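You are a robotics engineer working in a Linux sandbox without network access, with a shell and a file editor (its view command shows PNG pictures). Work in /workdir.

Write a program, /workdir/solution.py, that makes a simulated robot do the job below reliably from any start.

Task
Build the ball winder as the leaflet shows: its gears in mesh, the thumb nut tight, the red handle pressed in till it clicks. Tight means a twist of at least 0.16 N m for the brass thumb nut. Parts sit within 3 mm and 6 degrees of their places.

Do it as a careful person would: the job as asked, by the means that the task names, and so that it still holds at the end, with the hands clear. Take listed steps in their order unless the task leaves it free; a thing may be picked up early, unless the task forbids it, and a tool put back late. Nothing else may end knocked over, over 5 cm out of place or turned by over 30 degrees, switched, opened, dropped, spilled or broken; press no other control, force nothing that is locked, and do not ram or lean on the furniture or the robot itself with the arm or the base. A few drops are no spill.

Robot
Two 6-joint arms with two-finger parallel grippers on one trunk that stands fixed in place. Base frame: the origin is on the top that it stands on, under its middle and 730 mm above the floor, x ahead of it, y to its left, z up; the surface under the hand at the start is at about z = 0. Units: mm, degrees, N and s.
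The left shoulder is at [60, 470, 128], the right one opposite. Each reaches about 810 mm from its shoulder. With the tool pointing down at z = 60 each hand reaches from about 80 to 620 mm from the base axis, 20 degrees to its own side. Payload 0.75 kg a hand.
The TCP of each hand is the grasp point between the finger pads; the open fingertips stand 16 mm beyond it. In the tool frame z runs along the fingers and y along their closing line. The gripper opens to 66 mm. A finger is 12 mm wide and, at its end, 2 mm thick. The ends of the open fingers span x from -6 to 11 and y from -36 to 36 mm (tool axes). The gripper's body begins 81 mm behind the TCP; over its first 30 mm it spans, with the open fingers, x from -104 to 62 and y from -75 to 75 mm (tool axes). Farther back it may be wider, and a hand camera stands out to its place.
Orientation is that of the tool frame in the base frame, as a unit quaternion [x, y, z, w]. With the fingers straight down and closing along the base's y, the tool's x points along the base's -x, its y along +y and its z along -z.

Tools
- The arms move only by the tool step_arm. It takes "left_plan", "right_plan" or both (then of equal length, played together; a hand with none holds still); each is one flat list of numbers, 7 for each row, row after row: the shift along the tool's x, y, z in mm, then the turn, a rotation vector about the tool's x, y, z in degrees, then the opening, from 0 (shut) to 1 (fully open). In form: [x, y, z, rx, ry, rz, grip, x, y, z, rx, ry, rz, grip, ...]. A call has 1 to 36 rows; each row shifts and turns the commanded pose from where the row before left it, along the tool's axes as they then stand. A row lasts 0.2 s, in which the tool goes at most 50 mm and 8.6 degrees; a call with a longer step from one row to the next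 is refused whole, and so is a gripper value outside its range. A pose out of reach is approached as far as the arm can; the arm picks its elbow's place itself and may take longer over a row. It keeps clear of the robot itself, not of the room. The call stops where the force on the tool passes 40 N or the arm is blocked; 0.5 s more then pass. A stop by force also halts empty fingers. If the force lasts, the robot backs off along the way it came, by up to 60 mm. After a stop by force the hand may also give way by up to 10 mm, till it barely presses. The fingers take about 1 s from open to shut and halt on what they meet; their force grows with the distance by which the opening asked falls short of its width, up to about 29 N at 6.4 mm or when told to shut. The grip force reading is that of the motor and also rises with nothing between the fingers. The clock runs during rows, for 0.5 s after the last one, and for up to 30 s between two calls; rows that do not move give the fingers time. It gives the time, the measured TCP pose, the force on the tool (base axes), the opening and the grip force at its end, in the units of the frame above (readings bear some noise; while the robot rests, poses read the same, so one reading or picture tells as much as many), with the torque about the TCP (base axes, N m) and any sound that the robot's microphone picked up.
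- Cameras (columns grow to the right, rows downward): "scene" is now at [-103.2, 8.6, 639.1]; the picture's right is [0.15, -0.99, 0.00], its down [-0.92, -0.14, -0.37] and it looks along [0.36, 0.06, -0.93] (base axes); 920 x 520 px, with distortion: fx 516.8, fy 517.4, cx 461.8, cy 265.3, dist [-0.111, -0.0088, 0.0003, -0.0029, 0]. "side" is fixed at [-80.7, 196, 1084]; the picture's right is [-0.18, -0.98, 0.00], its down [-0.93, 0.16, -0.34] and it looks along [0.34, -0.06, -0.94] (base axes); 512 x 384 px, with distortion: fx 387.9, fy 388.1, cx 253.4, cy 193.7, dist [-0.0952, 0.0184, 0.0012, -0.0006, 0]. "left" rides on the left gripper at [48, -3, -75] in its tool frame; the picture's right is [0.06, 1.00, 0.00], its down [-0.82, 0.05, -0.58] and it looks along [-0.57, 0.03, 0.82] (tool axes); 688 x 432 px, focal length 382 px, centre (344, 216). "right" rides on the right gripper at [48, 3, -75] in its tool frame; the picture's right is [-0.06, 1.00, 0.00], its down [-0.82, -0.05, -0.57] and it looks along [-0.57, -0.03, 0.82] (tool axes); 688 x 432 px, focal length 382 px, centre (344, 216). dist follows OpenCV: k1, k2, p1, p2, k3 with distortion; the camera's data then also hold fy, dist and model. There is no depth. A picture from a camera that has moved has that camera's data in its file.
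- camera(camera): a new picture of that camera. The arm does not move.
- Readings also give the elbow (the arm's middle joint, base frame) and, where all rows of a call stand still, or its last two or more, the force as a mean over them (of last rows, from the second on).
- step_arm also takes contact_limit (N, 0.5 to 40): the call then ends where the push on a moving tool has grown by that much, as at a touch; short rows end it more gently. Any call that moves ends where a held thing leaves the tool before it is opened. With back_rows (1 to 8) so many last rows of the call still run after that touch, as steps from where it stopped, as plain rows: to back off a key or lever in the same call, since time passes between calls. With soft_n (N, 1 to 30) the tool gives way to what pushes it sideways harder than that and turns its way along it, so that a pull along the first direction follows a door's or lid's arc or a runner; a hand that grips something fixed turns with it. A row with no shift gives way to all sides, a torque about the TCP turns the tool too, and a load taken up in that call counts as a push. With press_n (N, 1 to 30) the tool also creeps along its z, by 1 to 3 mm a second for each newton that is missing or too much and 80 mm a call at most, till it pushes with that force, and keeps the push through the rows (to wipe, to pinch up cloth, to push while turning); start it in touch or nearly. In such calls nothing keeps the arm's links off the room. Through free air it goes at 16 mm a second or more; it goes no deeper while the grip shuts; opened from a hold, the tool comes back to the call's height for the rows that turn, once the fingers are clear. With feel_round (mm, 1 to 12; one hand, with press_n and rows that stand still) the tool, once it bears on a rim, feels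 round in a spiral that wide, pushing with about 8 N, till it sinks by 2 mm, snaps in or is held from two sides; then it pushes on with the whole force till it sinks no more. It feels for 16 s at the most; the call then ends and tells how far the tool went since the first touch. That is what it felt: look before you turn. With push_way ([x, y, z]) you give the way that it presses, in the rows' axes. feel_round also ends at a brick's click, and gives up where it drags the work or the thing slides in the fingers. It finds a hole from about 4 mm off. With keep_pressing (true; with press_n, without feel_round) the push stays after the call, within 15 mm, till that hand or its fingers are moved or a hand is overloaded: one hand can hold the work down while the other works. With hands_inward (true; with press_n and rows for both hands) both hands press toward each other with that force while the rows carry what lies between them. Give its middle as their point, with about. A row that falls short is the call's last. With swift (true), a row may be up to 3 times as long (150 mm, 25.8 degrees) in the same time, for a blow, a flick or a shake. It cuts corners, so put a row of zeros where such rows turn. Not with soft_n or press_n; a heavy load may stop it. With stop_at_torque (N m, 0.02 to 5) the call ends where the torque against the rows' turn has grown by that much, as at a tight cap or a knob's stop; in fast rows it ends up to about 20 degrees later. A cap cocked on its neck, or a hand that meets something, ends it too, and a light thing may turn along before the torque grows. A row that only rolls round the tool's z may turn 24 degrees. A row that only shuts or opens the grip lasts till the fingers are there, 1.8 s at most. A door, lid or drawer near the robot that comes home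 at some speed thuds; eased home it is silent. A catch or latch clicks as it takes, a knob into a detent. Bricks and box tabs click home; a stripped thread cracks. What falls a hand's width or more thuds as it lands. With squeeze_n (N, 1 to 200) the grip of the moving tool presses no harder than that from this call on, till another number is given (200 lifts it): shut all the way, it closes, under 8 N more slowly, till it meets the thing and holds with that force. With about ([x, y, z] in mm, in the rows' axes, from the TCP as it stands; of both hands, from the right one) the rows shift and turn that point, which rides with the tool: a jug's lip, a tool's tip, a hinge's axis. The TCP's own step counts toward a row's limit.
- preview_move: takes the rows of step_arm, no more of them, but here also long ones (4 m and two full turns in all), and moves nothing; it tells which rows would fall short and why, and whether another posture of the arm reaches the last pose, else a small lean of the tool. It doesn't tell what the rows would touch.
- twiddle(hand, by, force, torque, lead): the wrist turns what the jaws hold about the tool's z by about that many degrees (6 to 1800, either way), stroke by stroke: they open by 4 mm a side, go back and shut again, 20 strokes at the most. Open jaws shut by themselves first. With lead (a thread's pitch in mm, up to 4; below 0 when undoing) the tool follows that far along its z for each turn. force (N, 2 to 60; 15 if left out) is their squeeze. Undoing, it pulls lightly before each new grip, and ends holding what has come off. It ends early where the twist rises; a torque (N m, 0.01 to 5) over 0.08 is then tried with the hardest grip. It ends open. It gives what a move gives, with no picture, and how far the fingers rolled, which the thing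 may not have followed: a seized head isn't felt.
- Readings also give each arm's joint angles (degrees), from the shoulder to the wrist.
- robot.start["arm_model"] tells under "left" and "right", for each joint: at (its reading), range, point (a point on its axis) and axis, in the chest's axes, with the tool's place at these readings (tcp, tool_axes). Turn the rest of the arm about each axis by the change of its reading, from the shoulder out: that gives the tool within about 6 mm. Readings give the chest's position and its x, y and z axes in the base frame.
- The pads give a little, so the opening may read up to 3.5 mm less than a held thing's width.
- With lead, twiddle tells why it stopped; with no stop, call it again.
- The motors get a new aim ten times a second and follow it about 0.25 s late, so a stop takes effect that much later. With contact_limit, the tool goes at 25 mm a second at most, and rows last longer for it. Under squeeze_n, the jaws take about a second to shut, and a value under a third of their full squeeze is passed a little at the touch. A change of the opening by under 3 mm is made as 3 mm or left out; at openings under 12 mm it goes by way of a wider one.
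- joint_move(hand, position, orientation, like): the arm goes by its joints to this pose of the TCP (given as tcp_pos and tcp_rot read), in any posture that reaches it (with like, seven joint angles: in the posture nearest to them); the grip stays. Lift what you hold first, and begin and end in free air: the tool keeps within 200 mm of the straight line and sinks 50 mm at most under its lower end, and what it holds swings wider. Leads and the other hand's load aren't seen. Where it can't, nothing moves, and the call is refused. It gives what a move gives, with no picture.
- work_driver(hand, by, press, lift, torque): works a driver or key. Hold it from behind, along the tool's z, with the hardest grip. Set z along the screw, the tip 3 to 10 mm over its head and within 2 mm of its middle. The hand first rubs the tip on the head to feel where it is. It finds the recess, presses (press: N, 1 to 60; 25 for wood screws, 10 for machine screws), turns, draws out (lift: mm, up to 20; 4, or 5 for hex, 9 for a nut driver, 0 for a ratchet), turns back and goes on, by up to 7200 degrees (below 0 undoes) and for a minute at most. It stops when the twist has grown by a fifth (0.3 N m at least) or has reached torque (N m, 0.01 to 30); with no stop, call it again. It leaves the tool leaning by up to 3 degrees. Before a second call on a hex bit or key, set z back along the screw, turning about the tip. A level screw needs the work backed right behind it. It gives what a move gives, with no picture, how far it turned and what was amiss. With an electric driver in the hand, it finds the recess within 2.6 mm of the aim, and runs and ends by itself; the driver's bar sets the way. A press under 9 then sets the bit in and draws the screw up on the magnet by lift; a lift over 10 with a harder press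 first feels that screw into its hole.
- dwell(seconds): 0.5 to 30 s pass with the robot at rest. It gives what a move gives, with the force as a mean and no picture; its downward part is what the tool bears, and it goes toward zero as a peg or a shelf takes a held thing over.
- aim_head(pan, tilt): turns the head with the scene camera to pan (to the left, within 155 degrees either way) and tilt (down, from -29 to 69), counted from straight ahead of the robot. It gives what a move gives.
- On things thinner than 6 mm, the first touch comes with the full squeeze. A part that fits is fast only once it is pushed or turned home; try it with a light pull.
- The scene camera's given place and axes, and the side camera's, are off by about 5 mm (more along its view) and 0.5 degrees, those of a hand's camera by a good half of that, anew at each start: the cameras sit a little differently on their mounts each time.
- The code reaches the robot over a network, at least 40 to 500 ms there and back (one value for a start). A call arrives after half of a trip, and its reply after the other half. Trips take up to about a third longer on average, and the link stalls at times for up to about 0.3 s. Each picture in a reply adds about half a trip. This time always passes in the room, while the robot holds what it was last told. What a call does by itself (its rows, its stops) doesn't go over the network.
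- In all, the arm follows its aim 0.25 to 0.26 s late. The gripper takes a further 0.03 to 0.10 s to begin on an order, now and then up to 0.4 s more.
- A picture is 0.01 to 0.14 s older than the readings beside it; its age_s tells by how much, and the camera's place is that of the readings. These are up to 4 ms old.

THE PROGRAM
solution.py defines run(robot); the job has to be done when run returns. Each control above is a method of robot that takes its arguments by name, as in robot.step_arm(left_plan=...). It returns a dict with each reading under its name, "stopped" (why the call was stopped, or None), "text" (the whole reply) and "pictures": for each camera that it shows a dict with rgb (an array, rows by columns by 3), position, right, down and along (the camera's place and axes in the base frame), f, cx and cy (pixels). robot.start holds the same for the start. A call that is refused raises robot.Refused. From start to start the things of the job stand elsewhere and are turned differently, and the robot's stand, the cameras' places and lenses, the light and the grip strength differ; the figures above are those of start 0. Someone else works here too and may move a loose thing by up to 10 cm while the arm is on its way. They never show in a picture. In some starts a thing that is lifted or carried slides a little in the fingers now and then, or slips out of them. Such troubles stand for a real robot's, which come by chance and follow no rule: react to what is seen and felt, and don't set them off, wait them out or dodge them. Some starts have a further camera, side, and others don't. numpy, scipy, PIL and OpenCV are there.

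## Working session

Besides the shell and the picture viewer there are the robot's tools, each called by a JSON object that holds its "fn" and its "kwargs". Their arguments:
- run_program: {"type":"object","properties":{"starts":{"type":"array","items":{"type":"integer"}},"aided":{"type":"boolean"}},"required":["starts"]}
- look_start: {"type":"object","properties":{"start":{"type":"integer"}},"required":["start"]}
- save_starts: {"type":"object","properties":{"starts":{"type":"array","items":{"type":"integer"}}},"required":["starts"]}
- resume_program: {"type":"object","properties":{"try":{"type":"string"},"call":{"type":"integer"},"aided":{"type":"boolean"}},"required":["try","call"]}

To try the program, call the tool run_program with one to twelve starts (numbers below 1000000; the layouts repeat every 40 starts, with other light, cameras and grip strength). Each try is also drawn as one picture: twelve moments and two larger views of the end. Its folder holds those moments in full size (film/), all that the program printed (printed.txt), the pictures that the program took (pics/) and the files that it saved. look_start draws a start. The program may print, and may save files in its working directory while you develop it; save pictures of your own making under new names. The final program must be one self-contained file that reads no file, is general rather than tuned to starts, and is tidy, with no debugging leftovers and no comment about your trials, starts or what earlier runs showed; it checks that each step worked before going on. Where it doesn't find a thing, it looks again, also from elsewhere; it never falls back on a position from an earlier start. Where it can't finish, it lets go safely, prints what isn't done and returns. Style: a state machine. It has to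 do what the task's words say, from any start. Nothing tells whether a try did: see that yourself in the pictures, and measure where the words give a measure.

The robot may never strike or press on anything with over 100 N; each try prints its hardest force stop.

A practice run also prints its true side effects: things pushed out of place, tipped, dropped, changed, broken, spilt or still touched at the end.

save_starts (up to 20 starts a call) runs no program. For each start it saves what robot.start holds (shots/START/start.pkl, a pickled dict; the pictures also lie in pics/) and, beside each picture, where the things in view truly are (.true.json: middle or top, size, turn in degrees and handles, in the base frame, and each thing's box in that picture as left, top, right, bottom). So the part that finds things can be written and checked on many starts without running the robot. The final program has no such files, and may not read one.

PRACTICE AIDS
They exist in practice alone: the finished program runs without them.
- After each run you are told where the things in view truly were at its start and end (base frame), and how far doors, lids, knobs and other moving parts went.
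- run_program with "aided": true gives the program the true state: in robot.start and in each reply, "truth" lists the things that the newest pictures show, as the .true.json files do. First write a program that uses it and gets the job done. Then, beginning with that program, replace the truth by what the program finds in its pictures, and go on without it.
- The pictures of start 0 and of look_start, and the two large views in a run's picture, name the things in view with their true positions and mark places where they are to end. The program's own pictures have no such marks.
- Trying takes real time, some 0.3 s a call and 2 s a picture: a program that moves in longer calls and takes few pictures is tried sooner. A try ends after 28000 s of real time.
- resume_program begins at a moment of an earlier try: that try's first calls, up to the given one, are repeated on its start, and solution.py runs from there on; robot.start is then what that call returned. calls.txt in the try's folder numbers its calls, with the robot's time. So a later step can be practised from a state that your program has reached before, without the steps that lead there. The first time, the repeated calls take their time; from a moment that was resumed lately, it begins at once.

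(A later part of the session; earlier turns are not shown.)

View /workdir/view/m0.png

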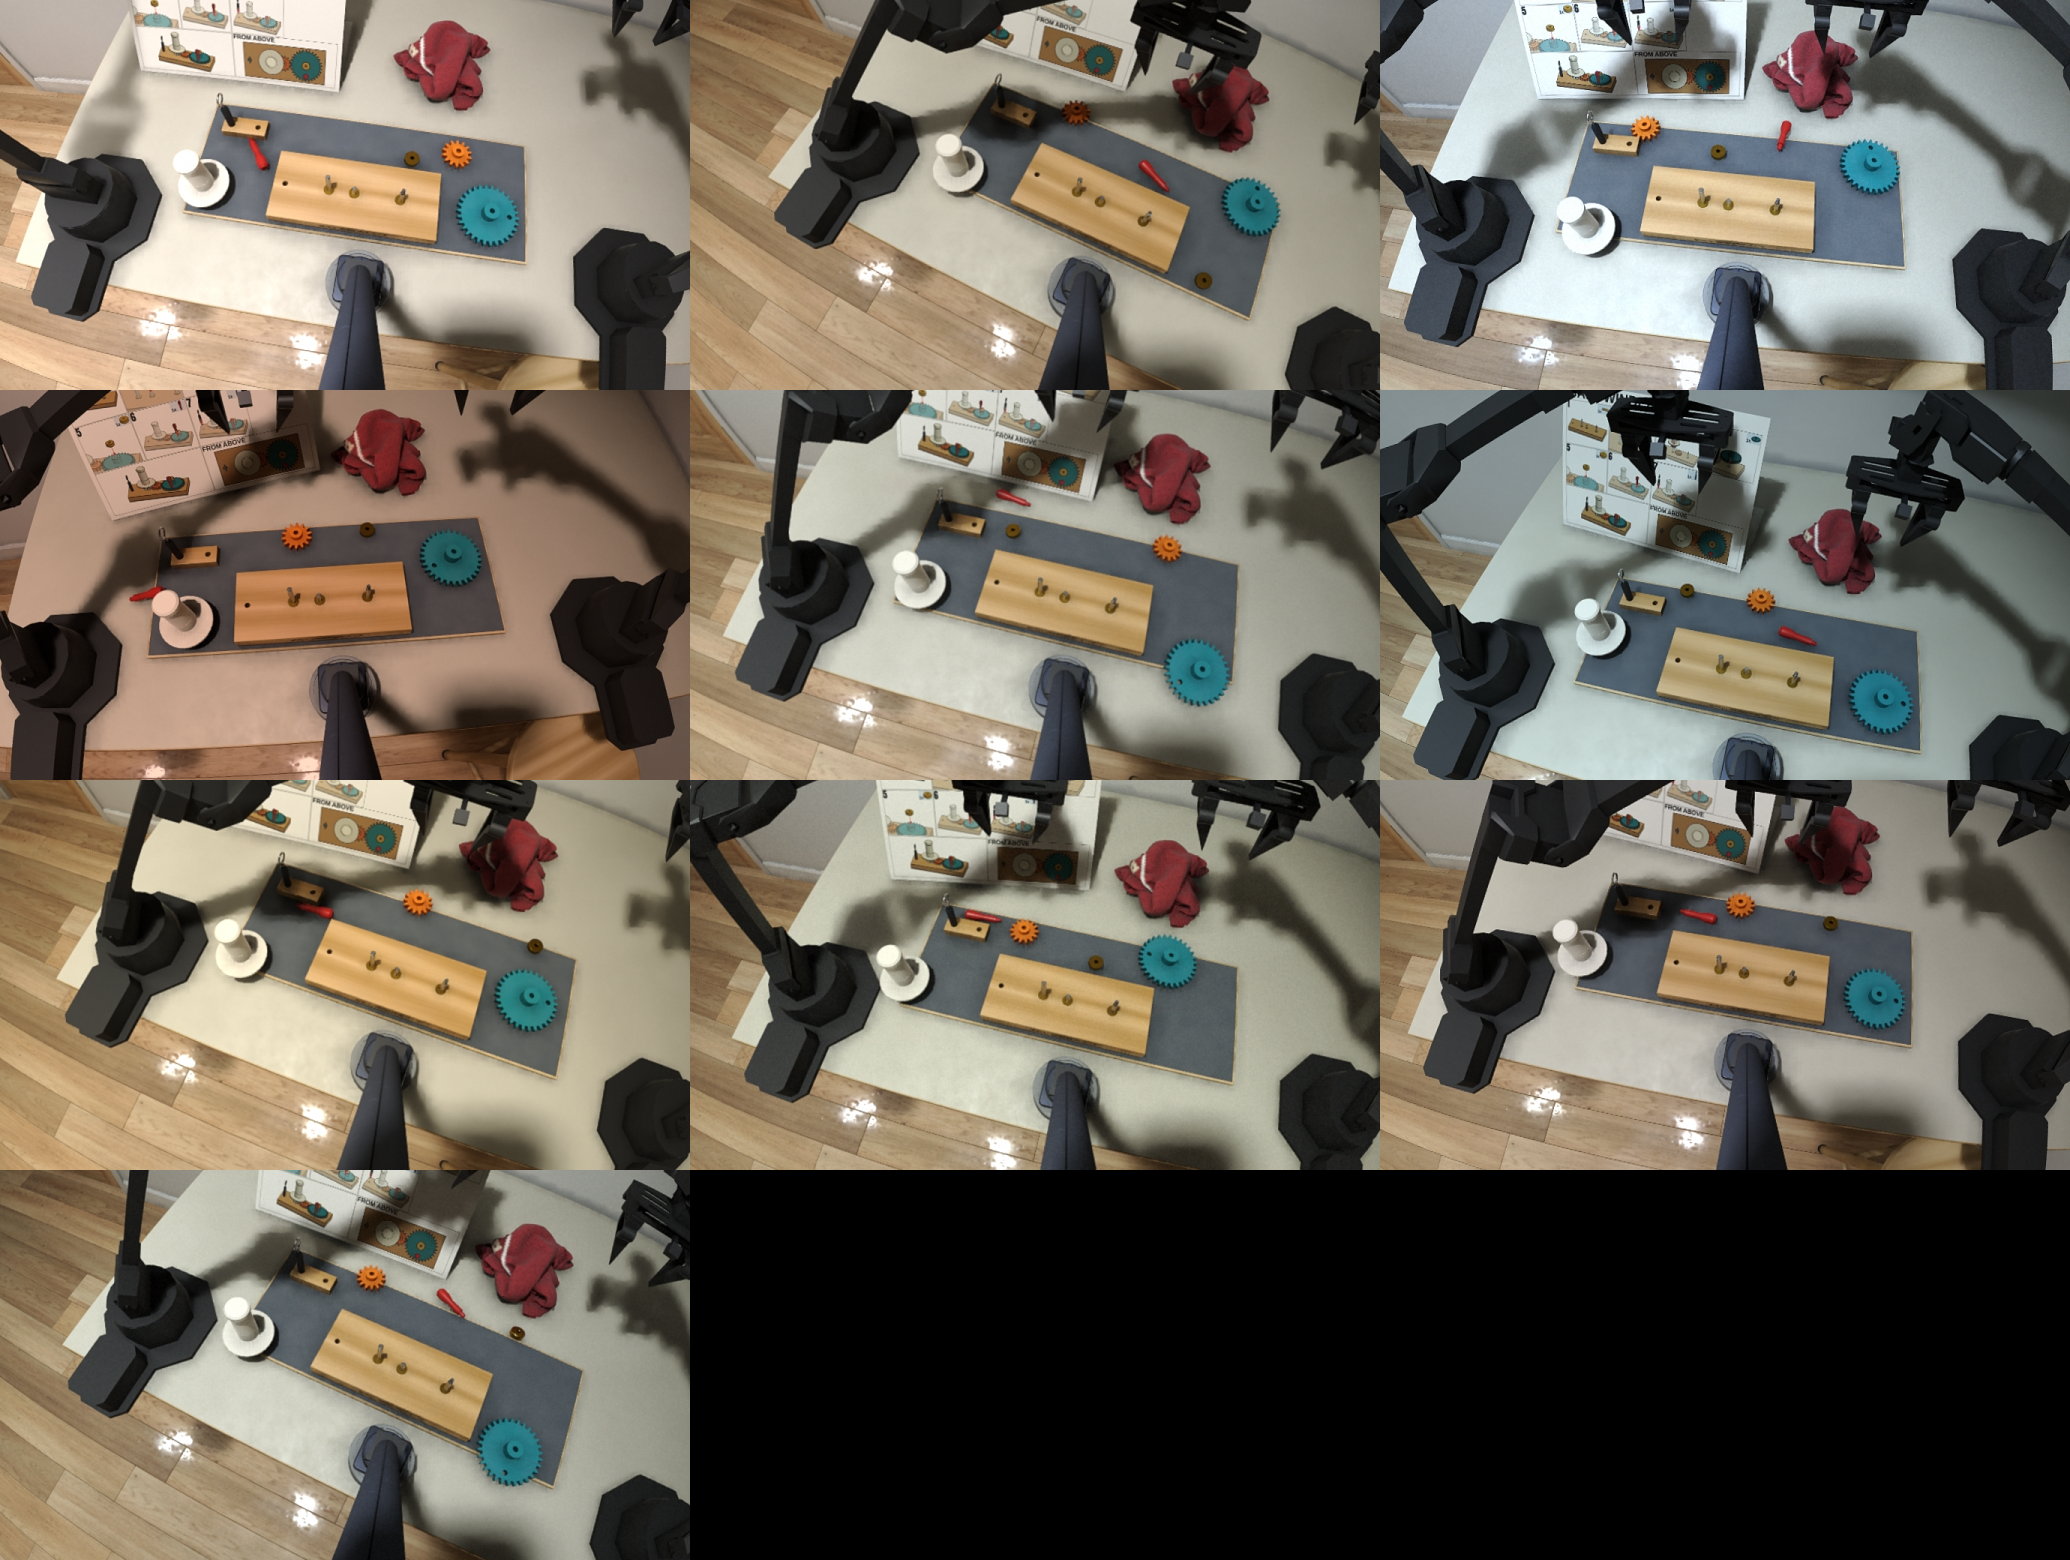

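View /workdir/view/m1.png

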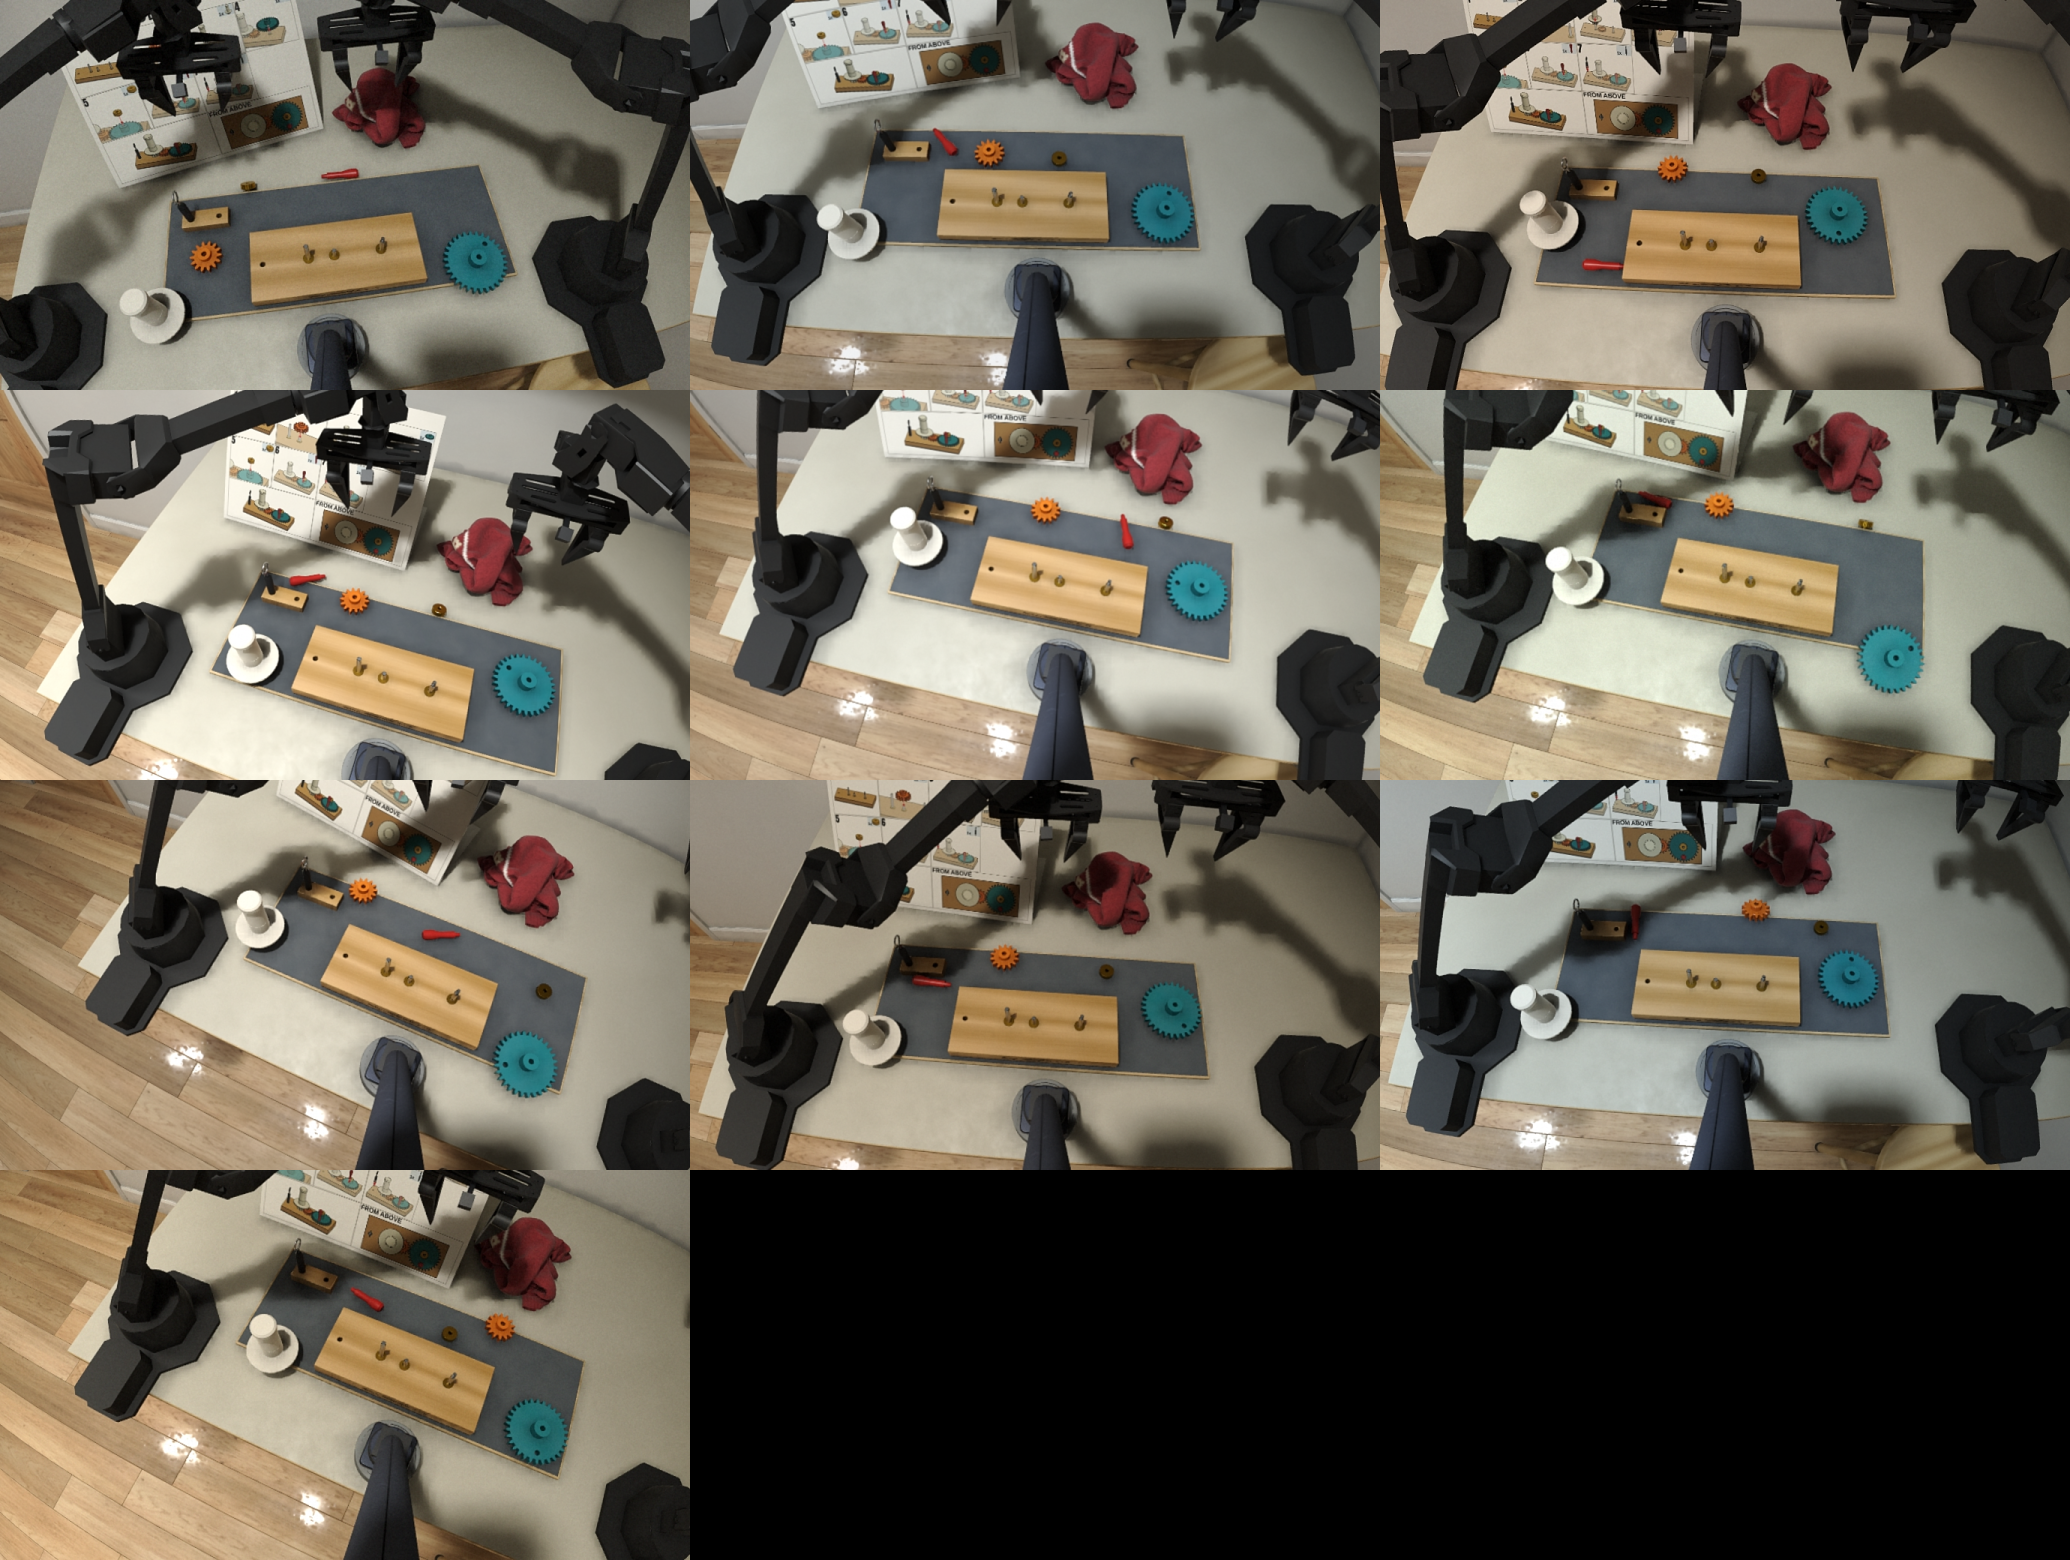

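View /workdir/view/m2.png

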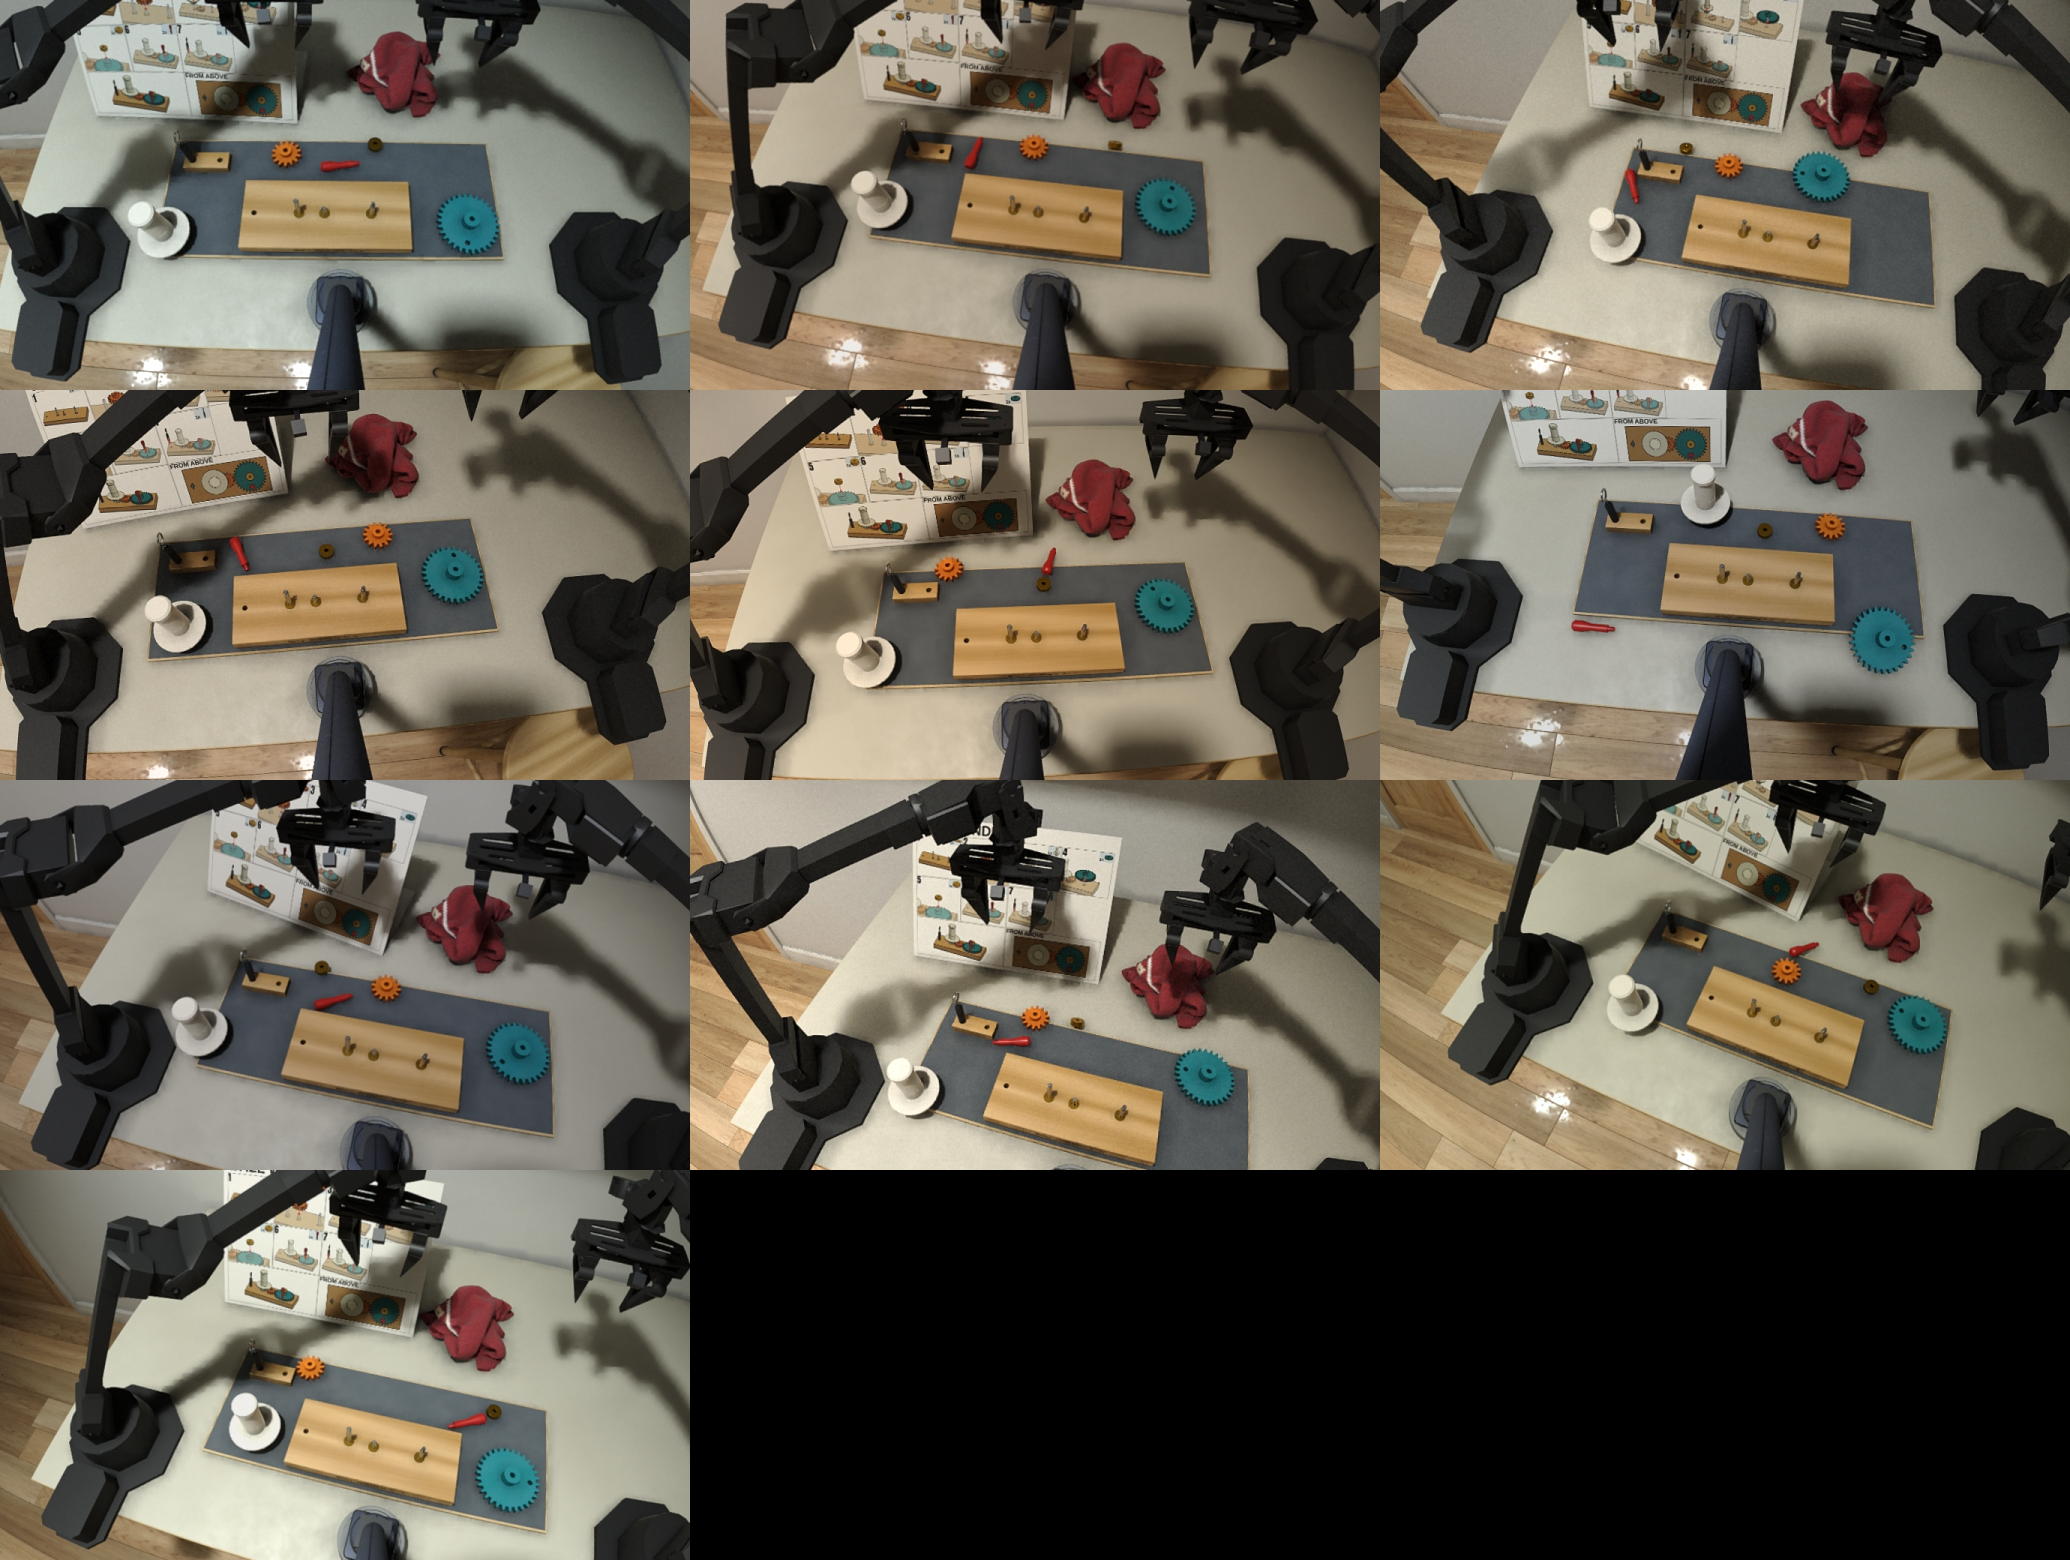

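View /workdir/view/m3.png

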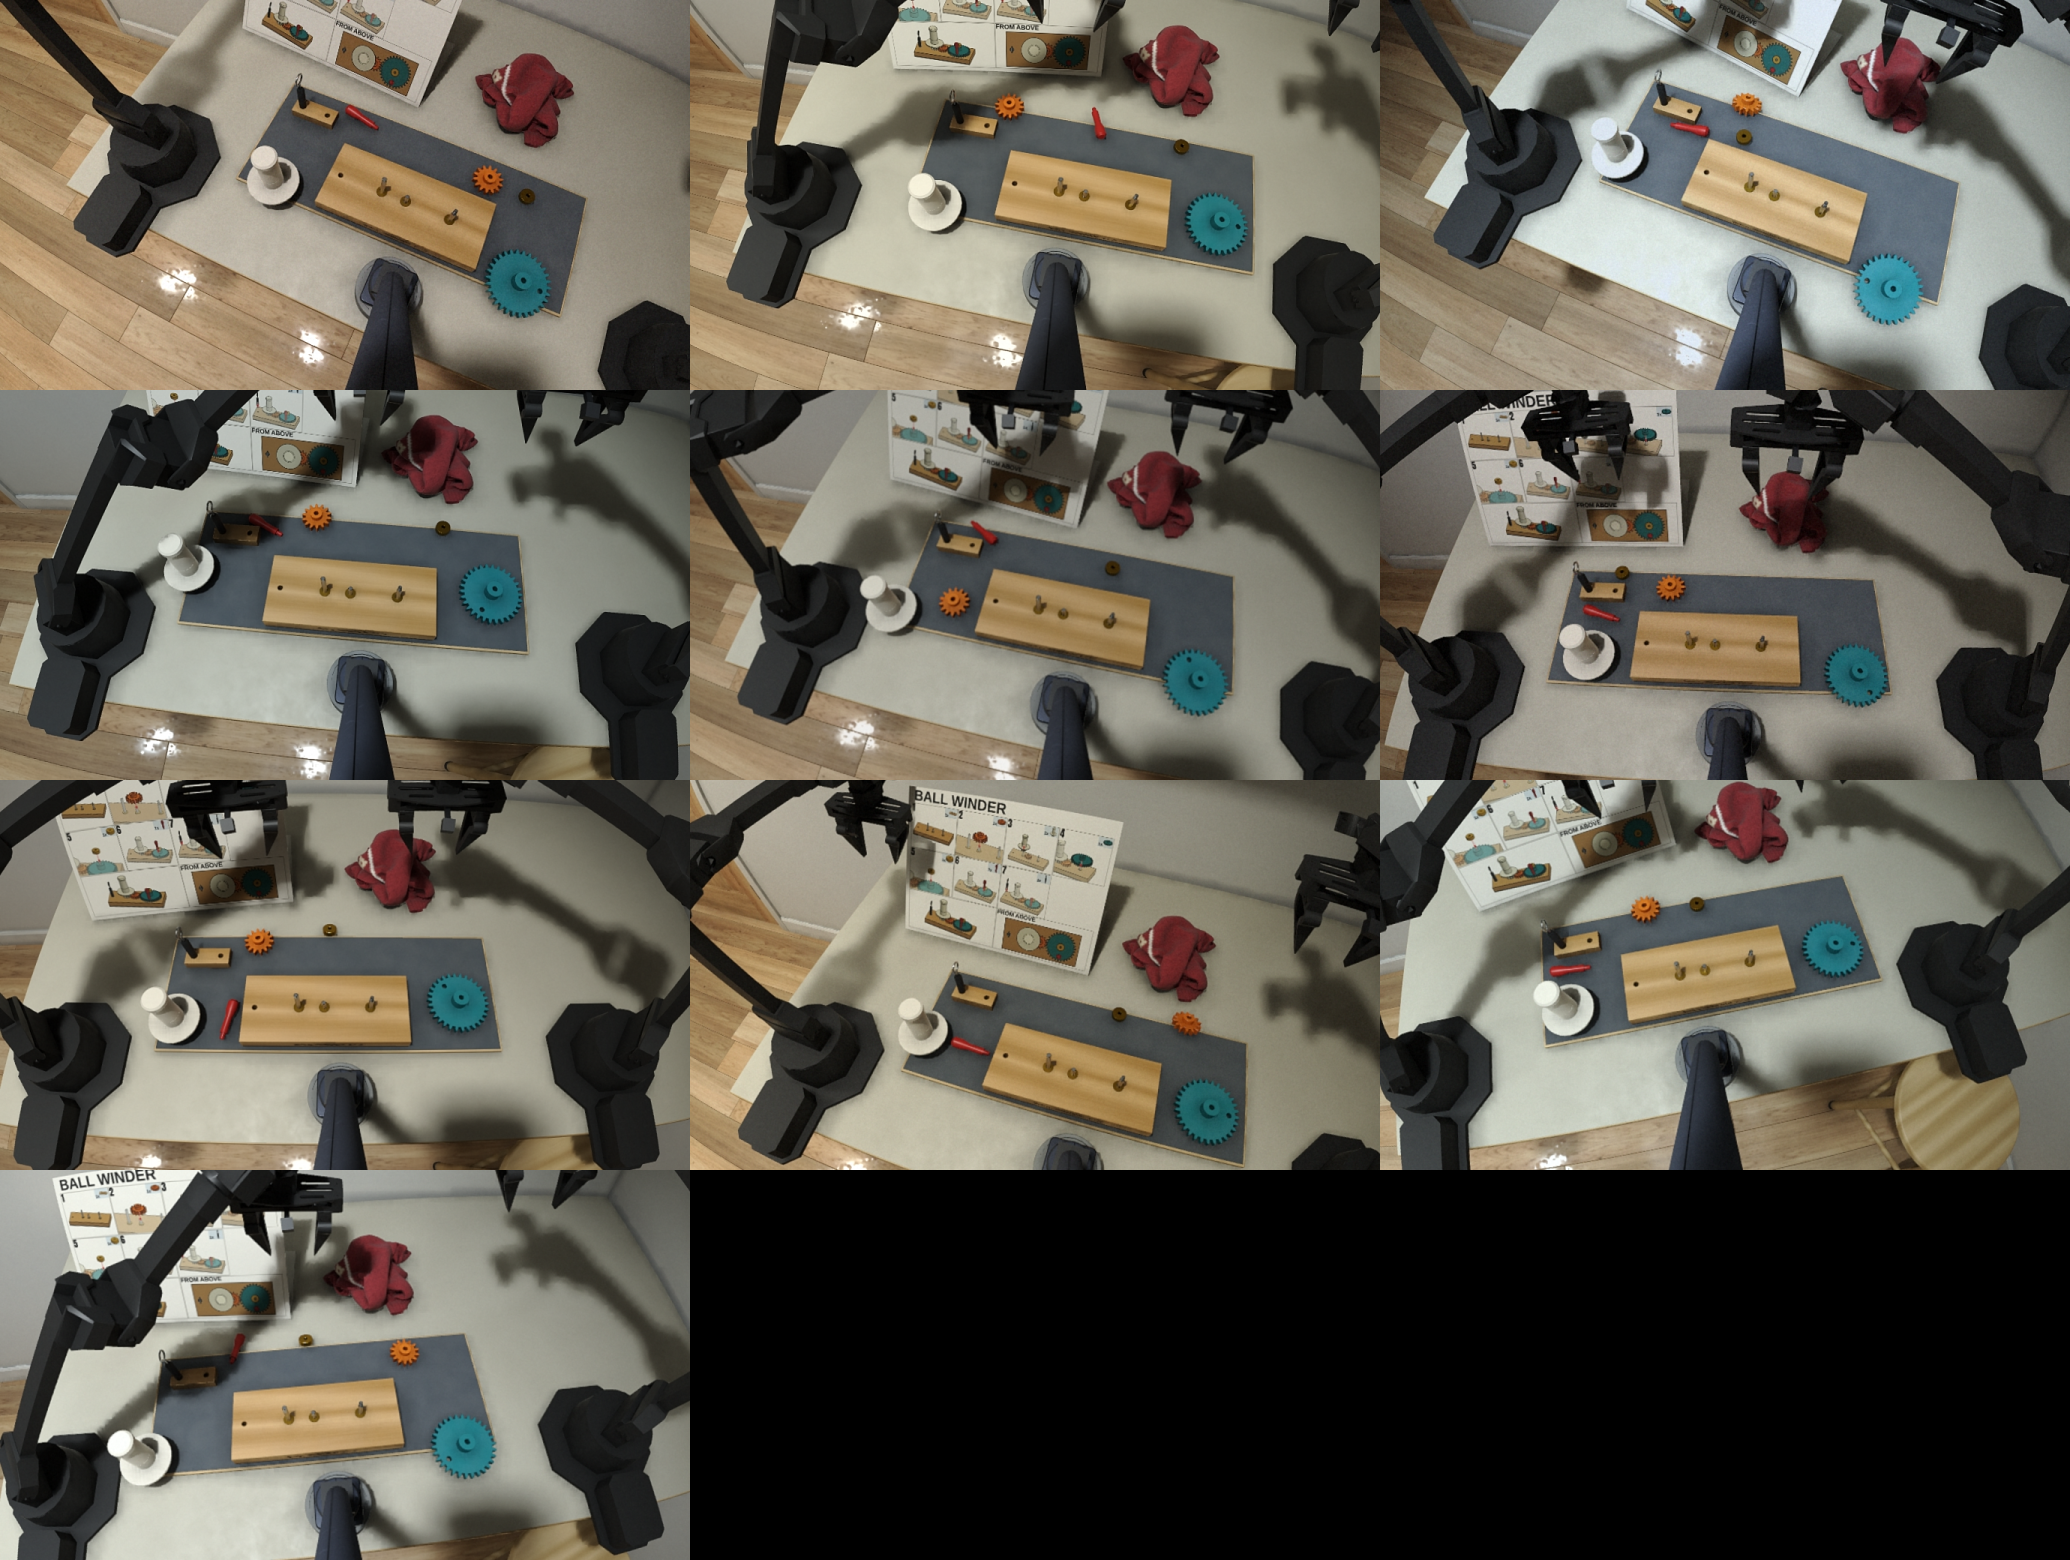

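```bash
cd /workdir; python3 -c "
import json,pickle
t=json.load(open(f'shots/1/pics/000_scene.true.json'))
for x in t['things']: print(x)
for i in range(40):
    t=json.load(open(f'shots/{i}/pics/000_scene.true.json'))
    print(i,[(x['name'],x['tilt']) for x in t['things'] if x.get('tilt')], set(tuple(x['size']) for x in t['things'] if 'size' in x and 'leaf' not in x['name']).__len__())
S=set()
for i in range(40):
    t=json.load(open(f'shots/{i}/pics/000_scene.true.json'))
    for x in t['things']:
        if 'size' in x: S.add((x['name'],tuple(x['size'])))
print(S)
"
```

```text
{'name': 'small gear', 'centre': [304.0, 139.0, 20.0], 'size': [55.0, 54.0, 22.0], 'yaw': 75.0, 'tilt': 0, 'foot_top_z': [9.0, 31.0], 'box': [496, 132, 534, 169]}
{'name': 'yarn spindle', 'centre': [95.0, 272.0, 67.0], 'size': [88.0, 88.0, 115.0], 'yaw': 62.0, 'tilt': 0, 'foot_top_z': [9.0, 124.0], 'box': [324, 178, 392, 256]}
{'name': 'crank wheel', 'centre': [268.0, -224.0, 24.0], 'size': [111.0, 111.0, 30.0], 'yaw': -1.0, 'tilt': 0, 'foot_top_z': [9.0, 39.0], 'box': [707, 236, 788, 317]}
{'name': 'yarn guide', 'centre': [250.0, 270.0, 63.0], 'size': [14.0, 23.0, 105.0], 'yaw': -90.0, 'tilt': 0, 'foot_top_z': [11.0, 116.0], 'box': [406, 97, 421, 145]}
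{'name': 'brass thumb nut', 'centre': [101.0, -180.0, 16.0], 'size': [27.0, 27.0, 14.0], 'yaw': 133.0, 'tilt': 0, 'foot_top_z': [9.0, 23.0], 'box': [672, 363, 697, 387]}
{'name': 'crank handle', 'centre': [243.0, -42.0, 17.0], 'size': [19.0, 19.0, 71.0], 'yaw': -115.0, 'tilt': 86, 'foot_top_z': [5.0, 29.0], 'box': [598, 213, 639, 256]}
{'name': 'winder project board', 'centre': [190.0, 20.0, 14.0], 'size': [600.0, 230.0, 27.0], 'yaw': -90.0, 'tilt': 0, 'foot_top_z': [0.0, 27.0], 'box': [358, 111, 783, 434]}
{'name': 'ball winder base', 'centre': [145.0, 25.0, 49.0], 'size': [280.0, 120.0, 80.0], 'yaw': -90.0, 'tilt': 0, 'foot_top_z': [9.0, 89.0], 'box': [427, 191, 666, 366]}
{'name': 'red jumper', 'centre': [466.0, -107.0, 24.0], 'corners': [[369.0, -166.0, 2.0], [544.0, -206.0, 2.0], [540.0, -60.0, 3.0], [421.0, -38.0, 13.0]], 'top_z': 88.0, 'own_corners': [[479.0, -11.0, 5.0], [554.0, -193.0, 3.0], [491.0, -150.0, 8.0], [411.0, -113.0, 3.0]], 'lies_open': 0.2, 'neck': [532.0, -83.0, 1.0], 'box': [643, 84, 775, 205]}
{'name': 'ball winder leaflet', 'centre': [482.0, 289.0, 133.0], 'size': [420.0, 193.0, 265.0], 'yaw': -86.0, 'tilt': 0, 'foot_top_z': [0.0, 265.0], 'box': [333, -127, 648, 124]}
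0 [('crank handle', 86)] 6
1 [('crank handle', 86)] 8
2 [('crank handle', 101)] 8
3 [('crank handle', 74)] 8
4 [('crank handle', 86)] 8
5 [('crank handle', 86)] 8
6 [('crank handle', 86)] 8
7 [('crank handle', 86)] 8
8 [('crank handle', 86)] 8
9 [('brass thumb nut', 17), ('crank handle', 96)] 8
10 [('brass thumb nut', 45), ('crank handle', 86)] 8
11 [('crank handle', 86)] 8
12 [('crank handle', 86)] 8
13 [('brass thumb nut', 18), ('crank handle', 81)] 8
14 [('brass thumb nut', 19), ('crank handle', 86)] 8
15 [('crank wheel', 8), ('brass thumb nut', 49), ('crank handle', 86)] 8
16 [('crank handle', 86)] 9
17 [('crank handle', 86)] 8
18 [('small gear', 16), ('crank handle', 86)] 8
19 [('crank handle', 86)] 8
20 [('crank handle', 86)] 8
21 [('brass thumb nut', 45), ('crank handle', 86)] 8
22 [('brass thumb nut', 17), ('crank handle', 86)] 8
23 [('crank handle', 86)] 8
24 [('crank handle', 76)] 8
25 [('crank wheel', 8), ('crank handle', 86)] 6
26 [('crank handle', 86)] 8
27 [('brass thumb nut', 37), ('crank handle', 86)] 8
28 [('crank handle', 74)] 8
29 [('crank handle', 86)] 8
30 [('crank handle', 86)] 6
31 [('crank handle', 80)] 9
32 [('small gear', 19), ('crank wheel', 9), ('crank handle', 86)] 8
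33 [('crank handle', 86)] 8
34 [('crank handle', 86)] 8
35 [('crank handle', 86)] 8
36 [('brass thumb nut', 17), ('crank handle', 86)] 8
37 [('small gear', 18), ('crank handle', 86)] 8
38 [('crank handle', 86)] 8
39 [('brass thumb nut', 18), ('crank handle', 100)] 9
{('winder project board', (600.0, 230.0, 27.0)), ('crank wheel', (111.0, 111.0, 30.0)), ('crank handle', (19.0, 19.0, 71.0)), ('folded teal jumper', (184.0, 183.0, 26.0)), ('brass thumb nut', (27.0, 27.0, 14.0)), ('ball winder leaflet', (420.0, 193.0, 265.0)), ('yarn spindle', (88.0, 88.0, 115.0)), ('small gear', (55.0, 54.0, 22.0)), ('yarn guide', (14.0, 23.0, 105.0)), ('ball winder base', (280.0, 120.0, 80.0))}
```

```bash
cd /workdir; python3 -c "
import cv2,numpy as np
im=cv2.imread('shots/37/pics/000_scene.png')
cv2.imwrite('view/a.png',cv2.resize(im[0:270,270:600],None,fx=4,fy=4,interpolation=cv2.INTER_CUBIC))
ims=[cv2.rotate(cv2.imread(f'shots/{i}/pics/000_left.png'),cv2.ROTATE_180) for i in (2,5,7,22,27,34)]
cv2.imwrite('view/b.png',np.vstack([np.hstack(ims[j*2:j*2+2]) for j in range(3)]))
"
```

```text
(no output)
```

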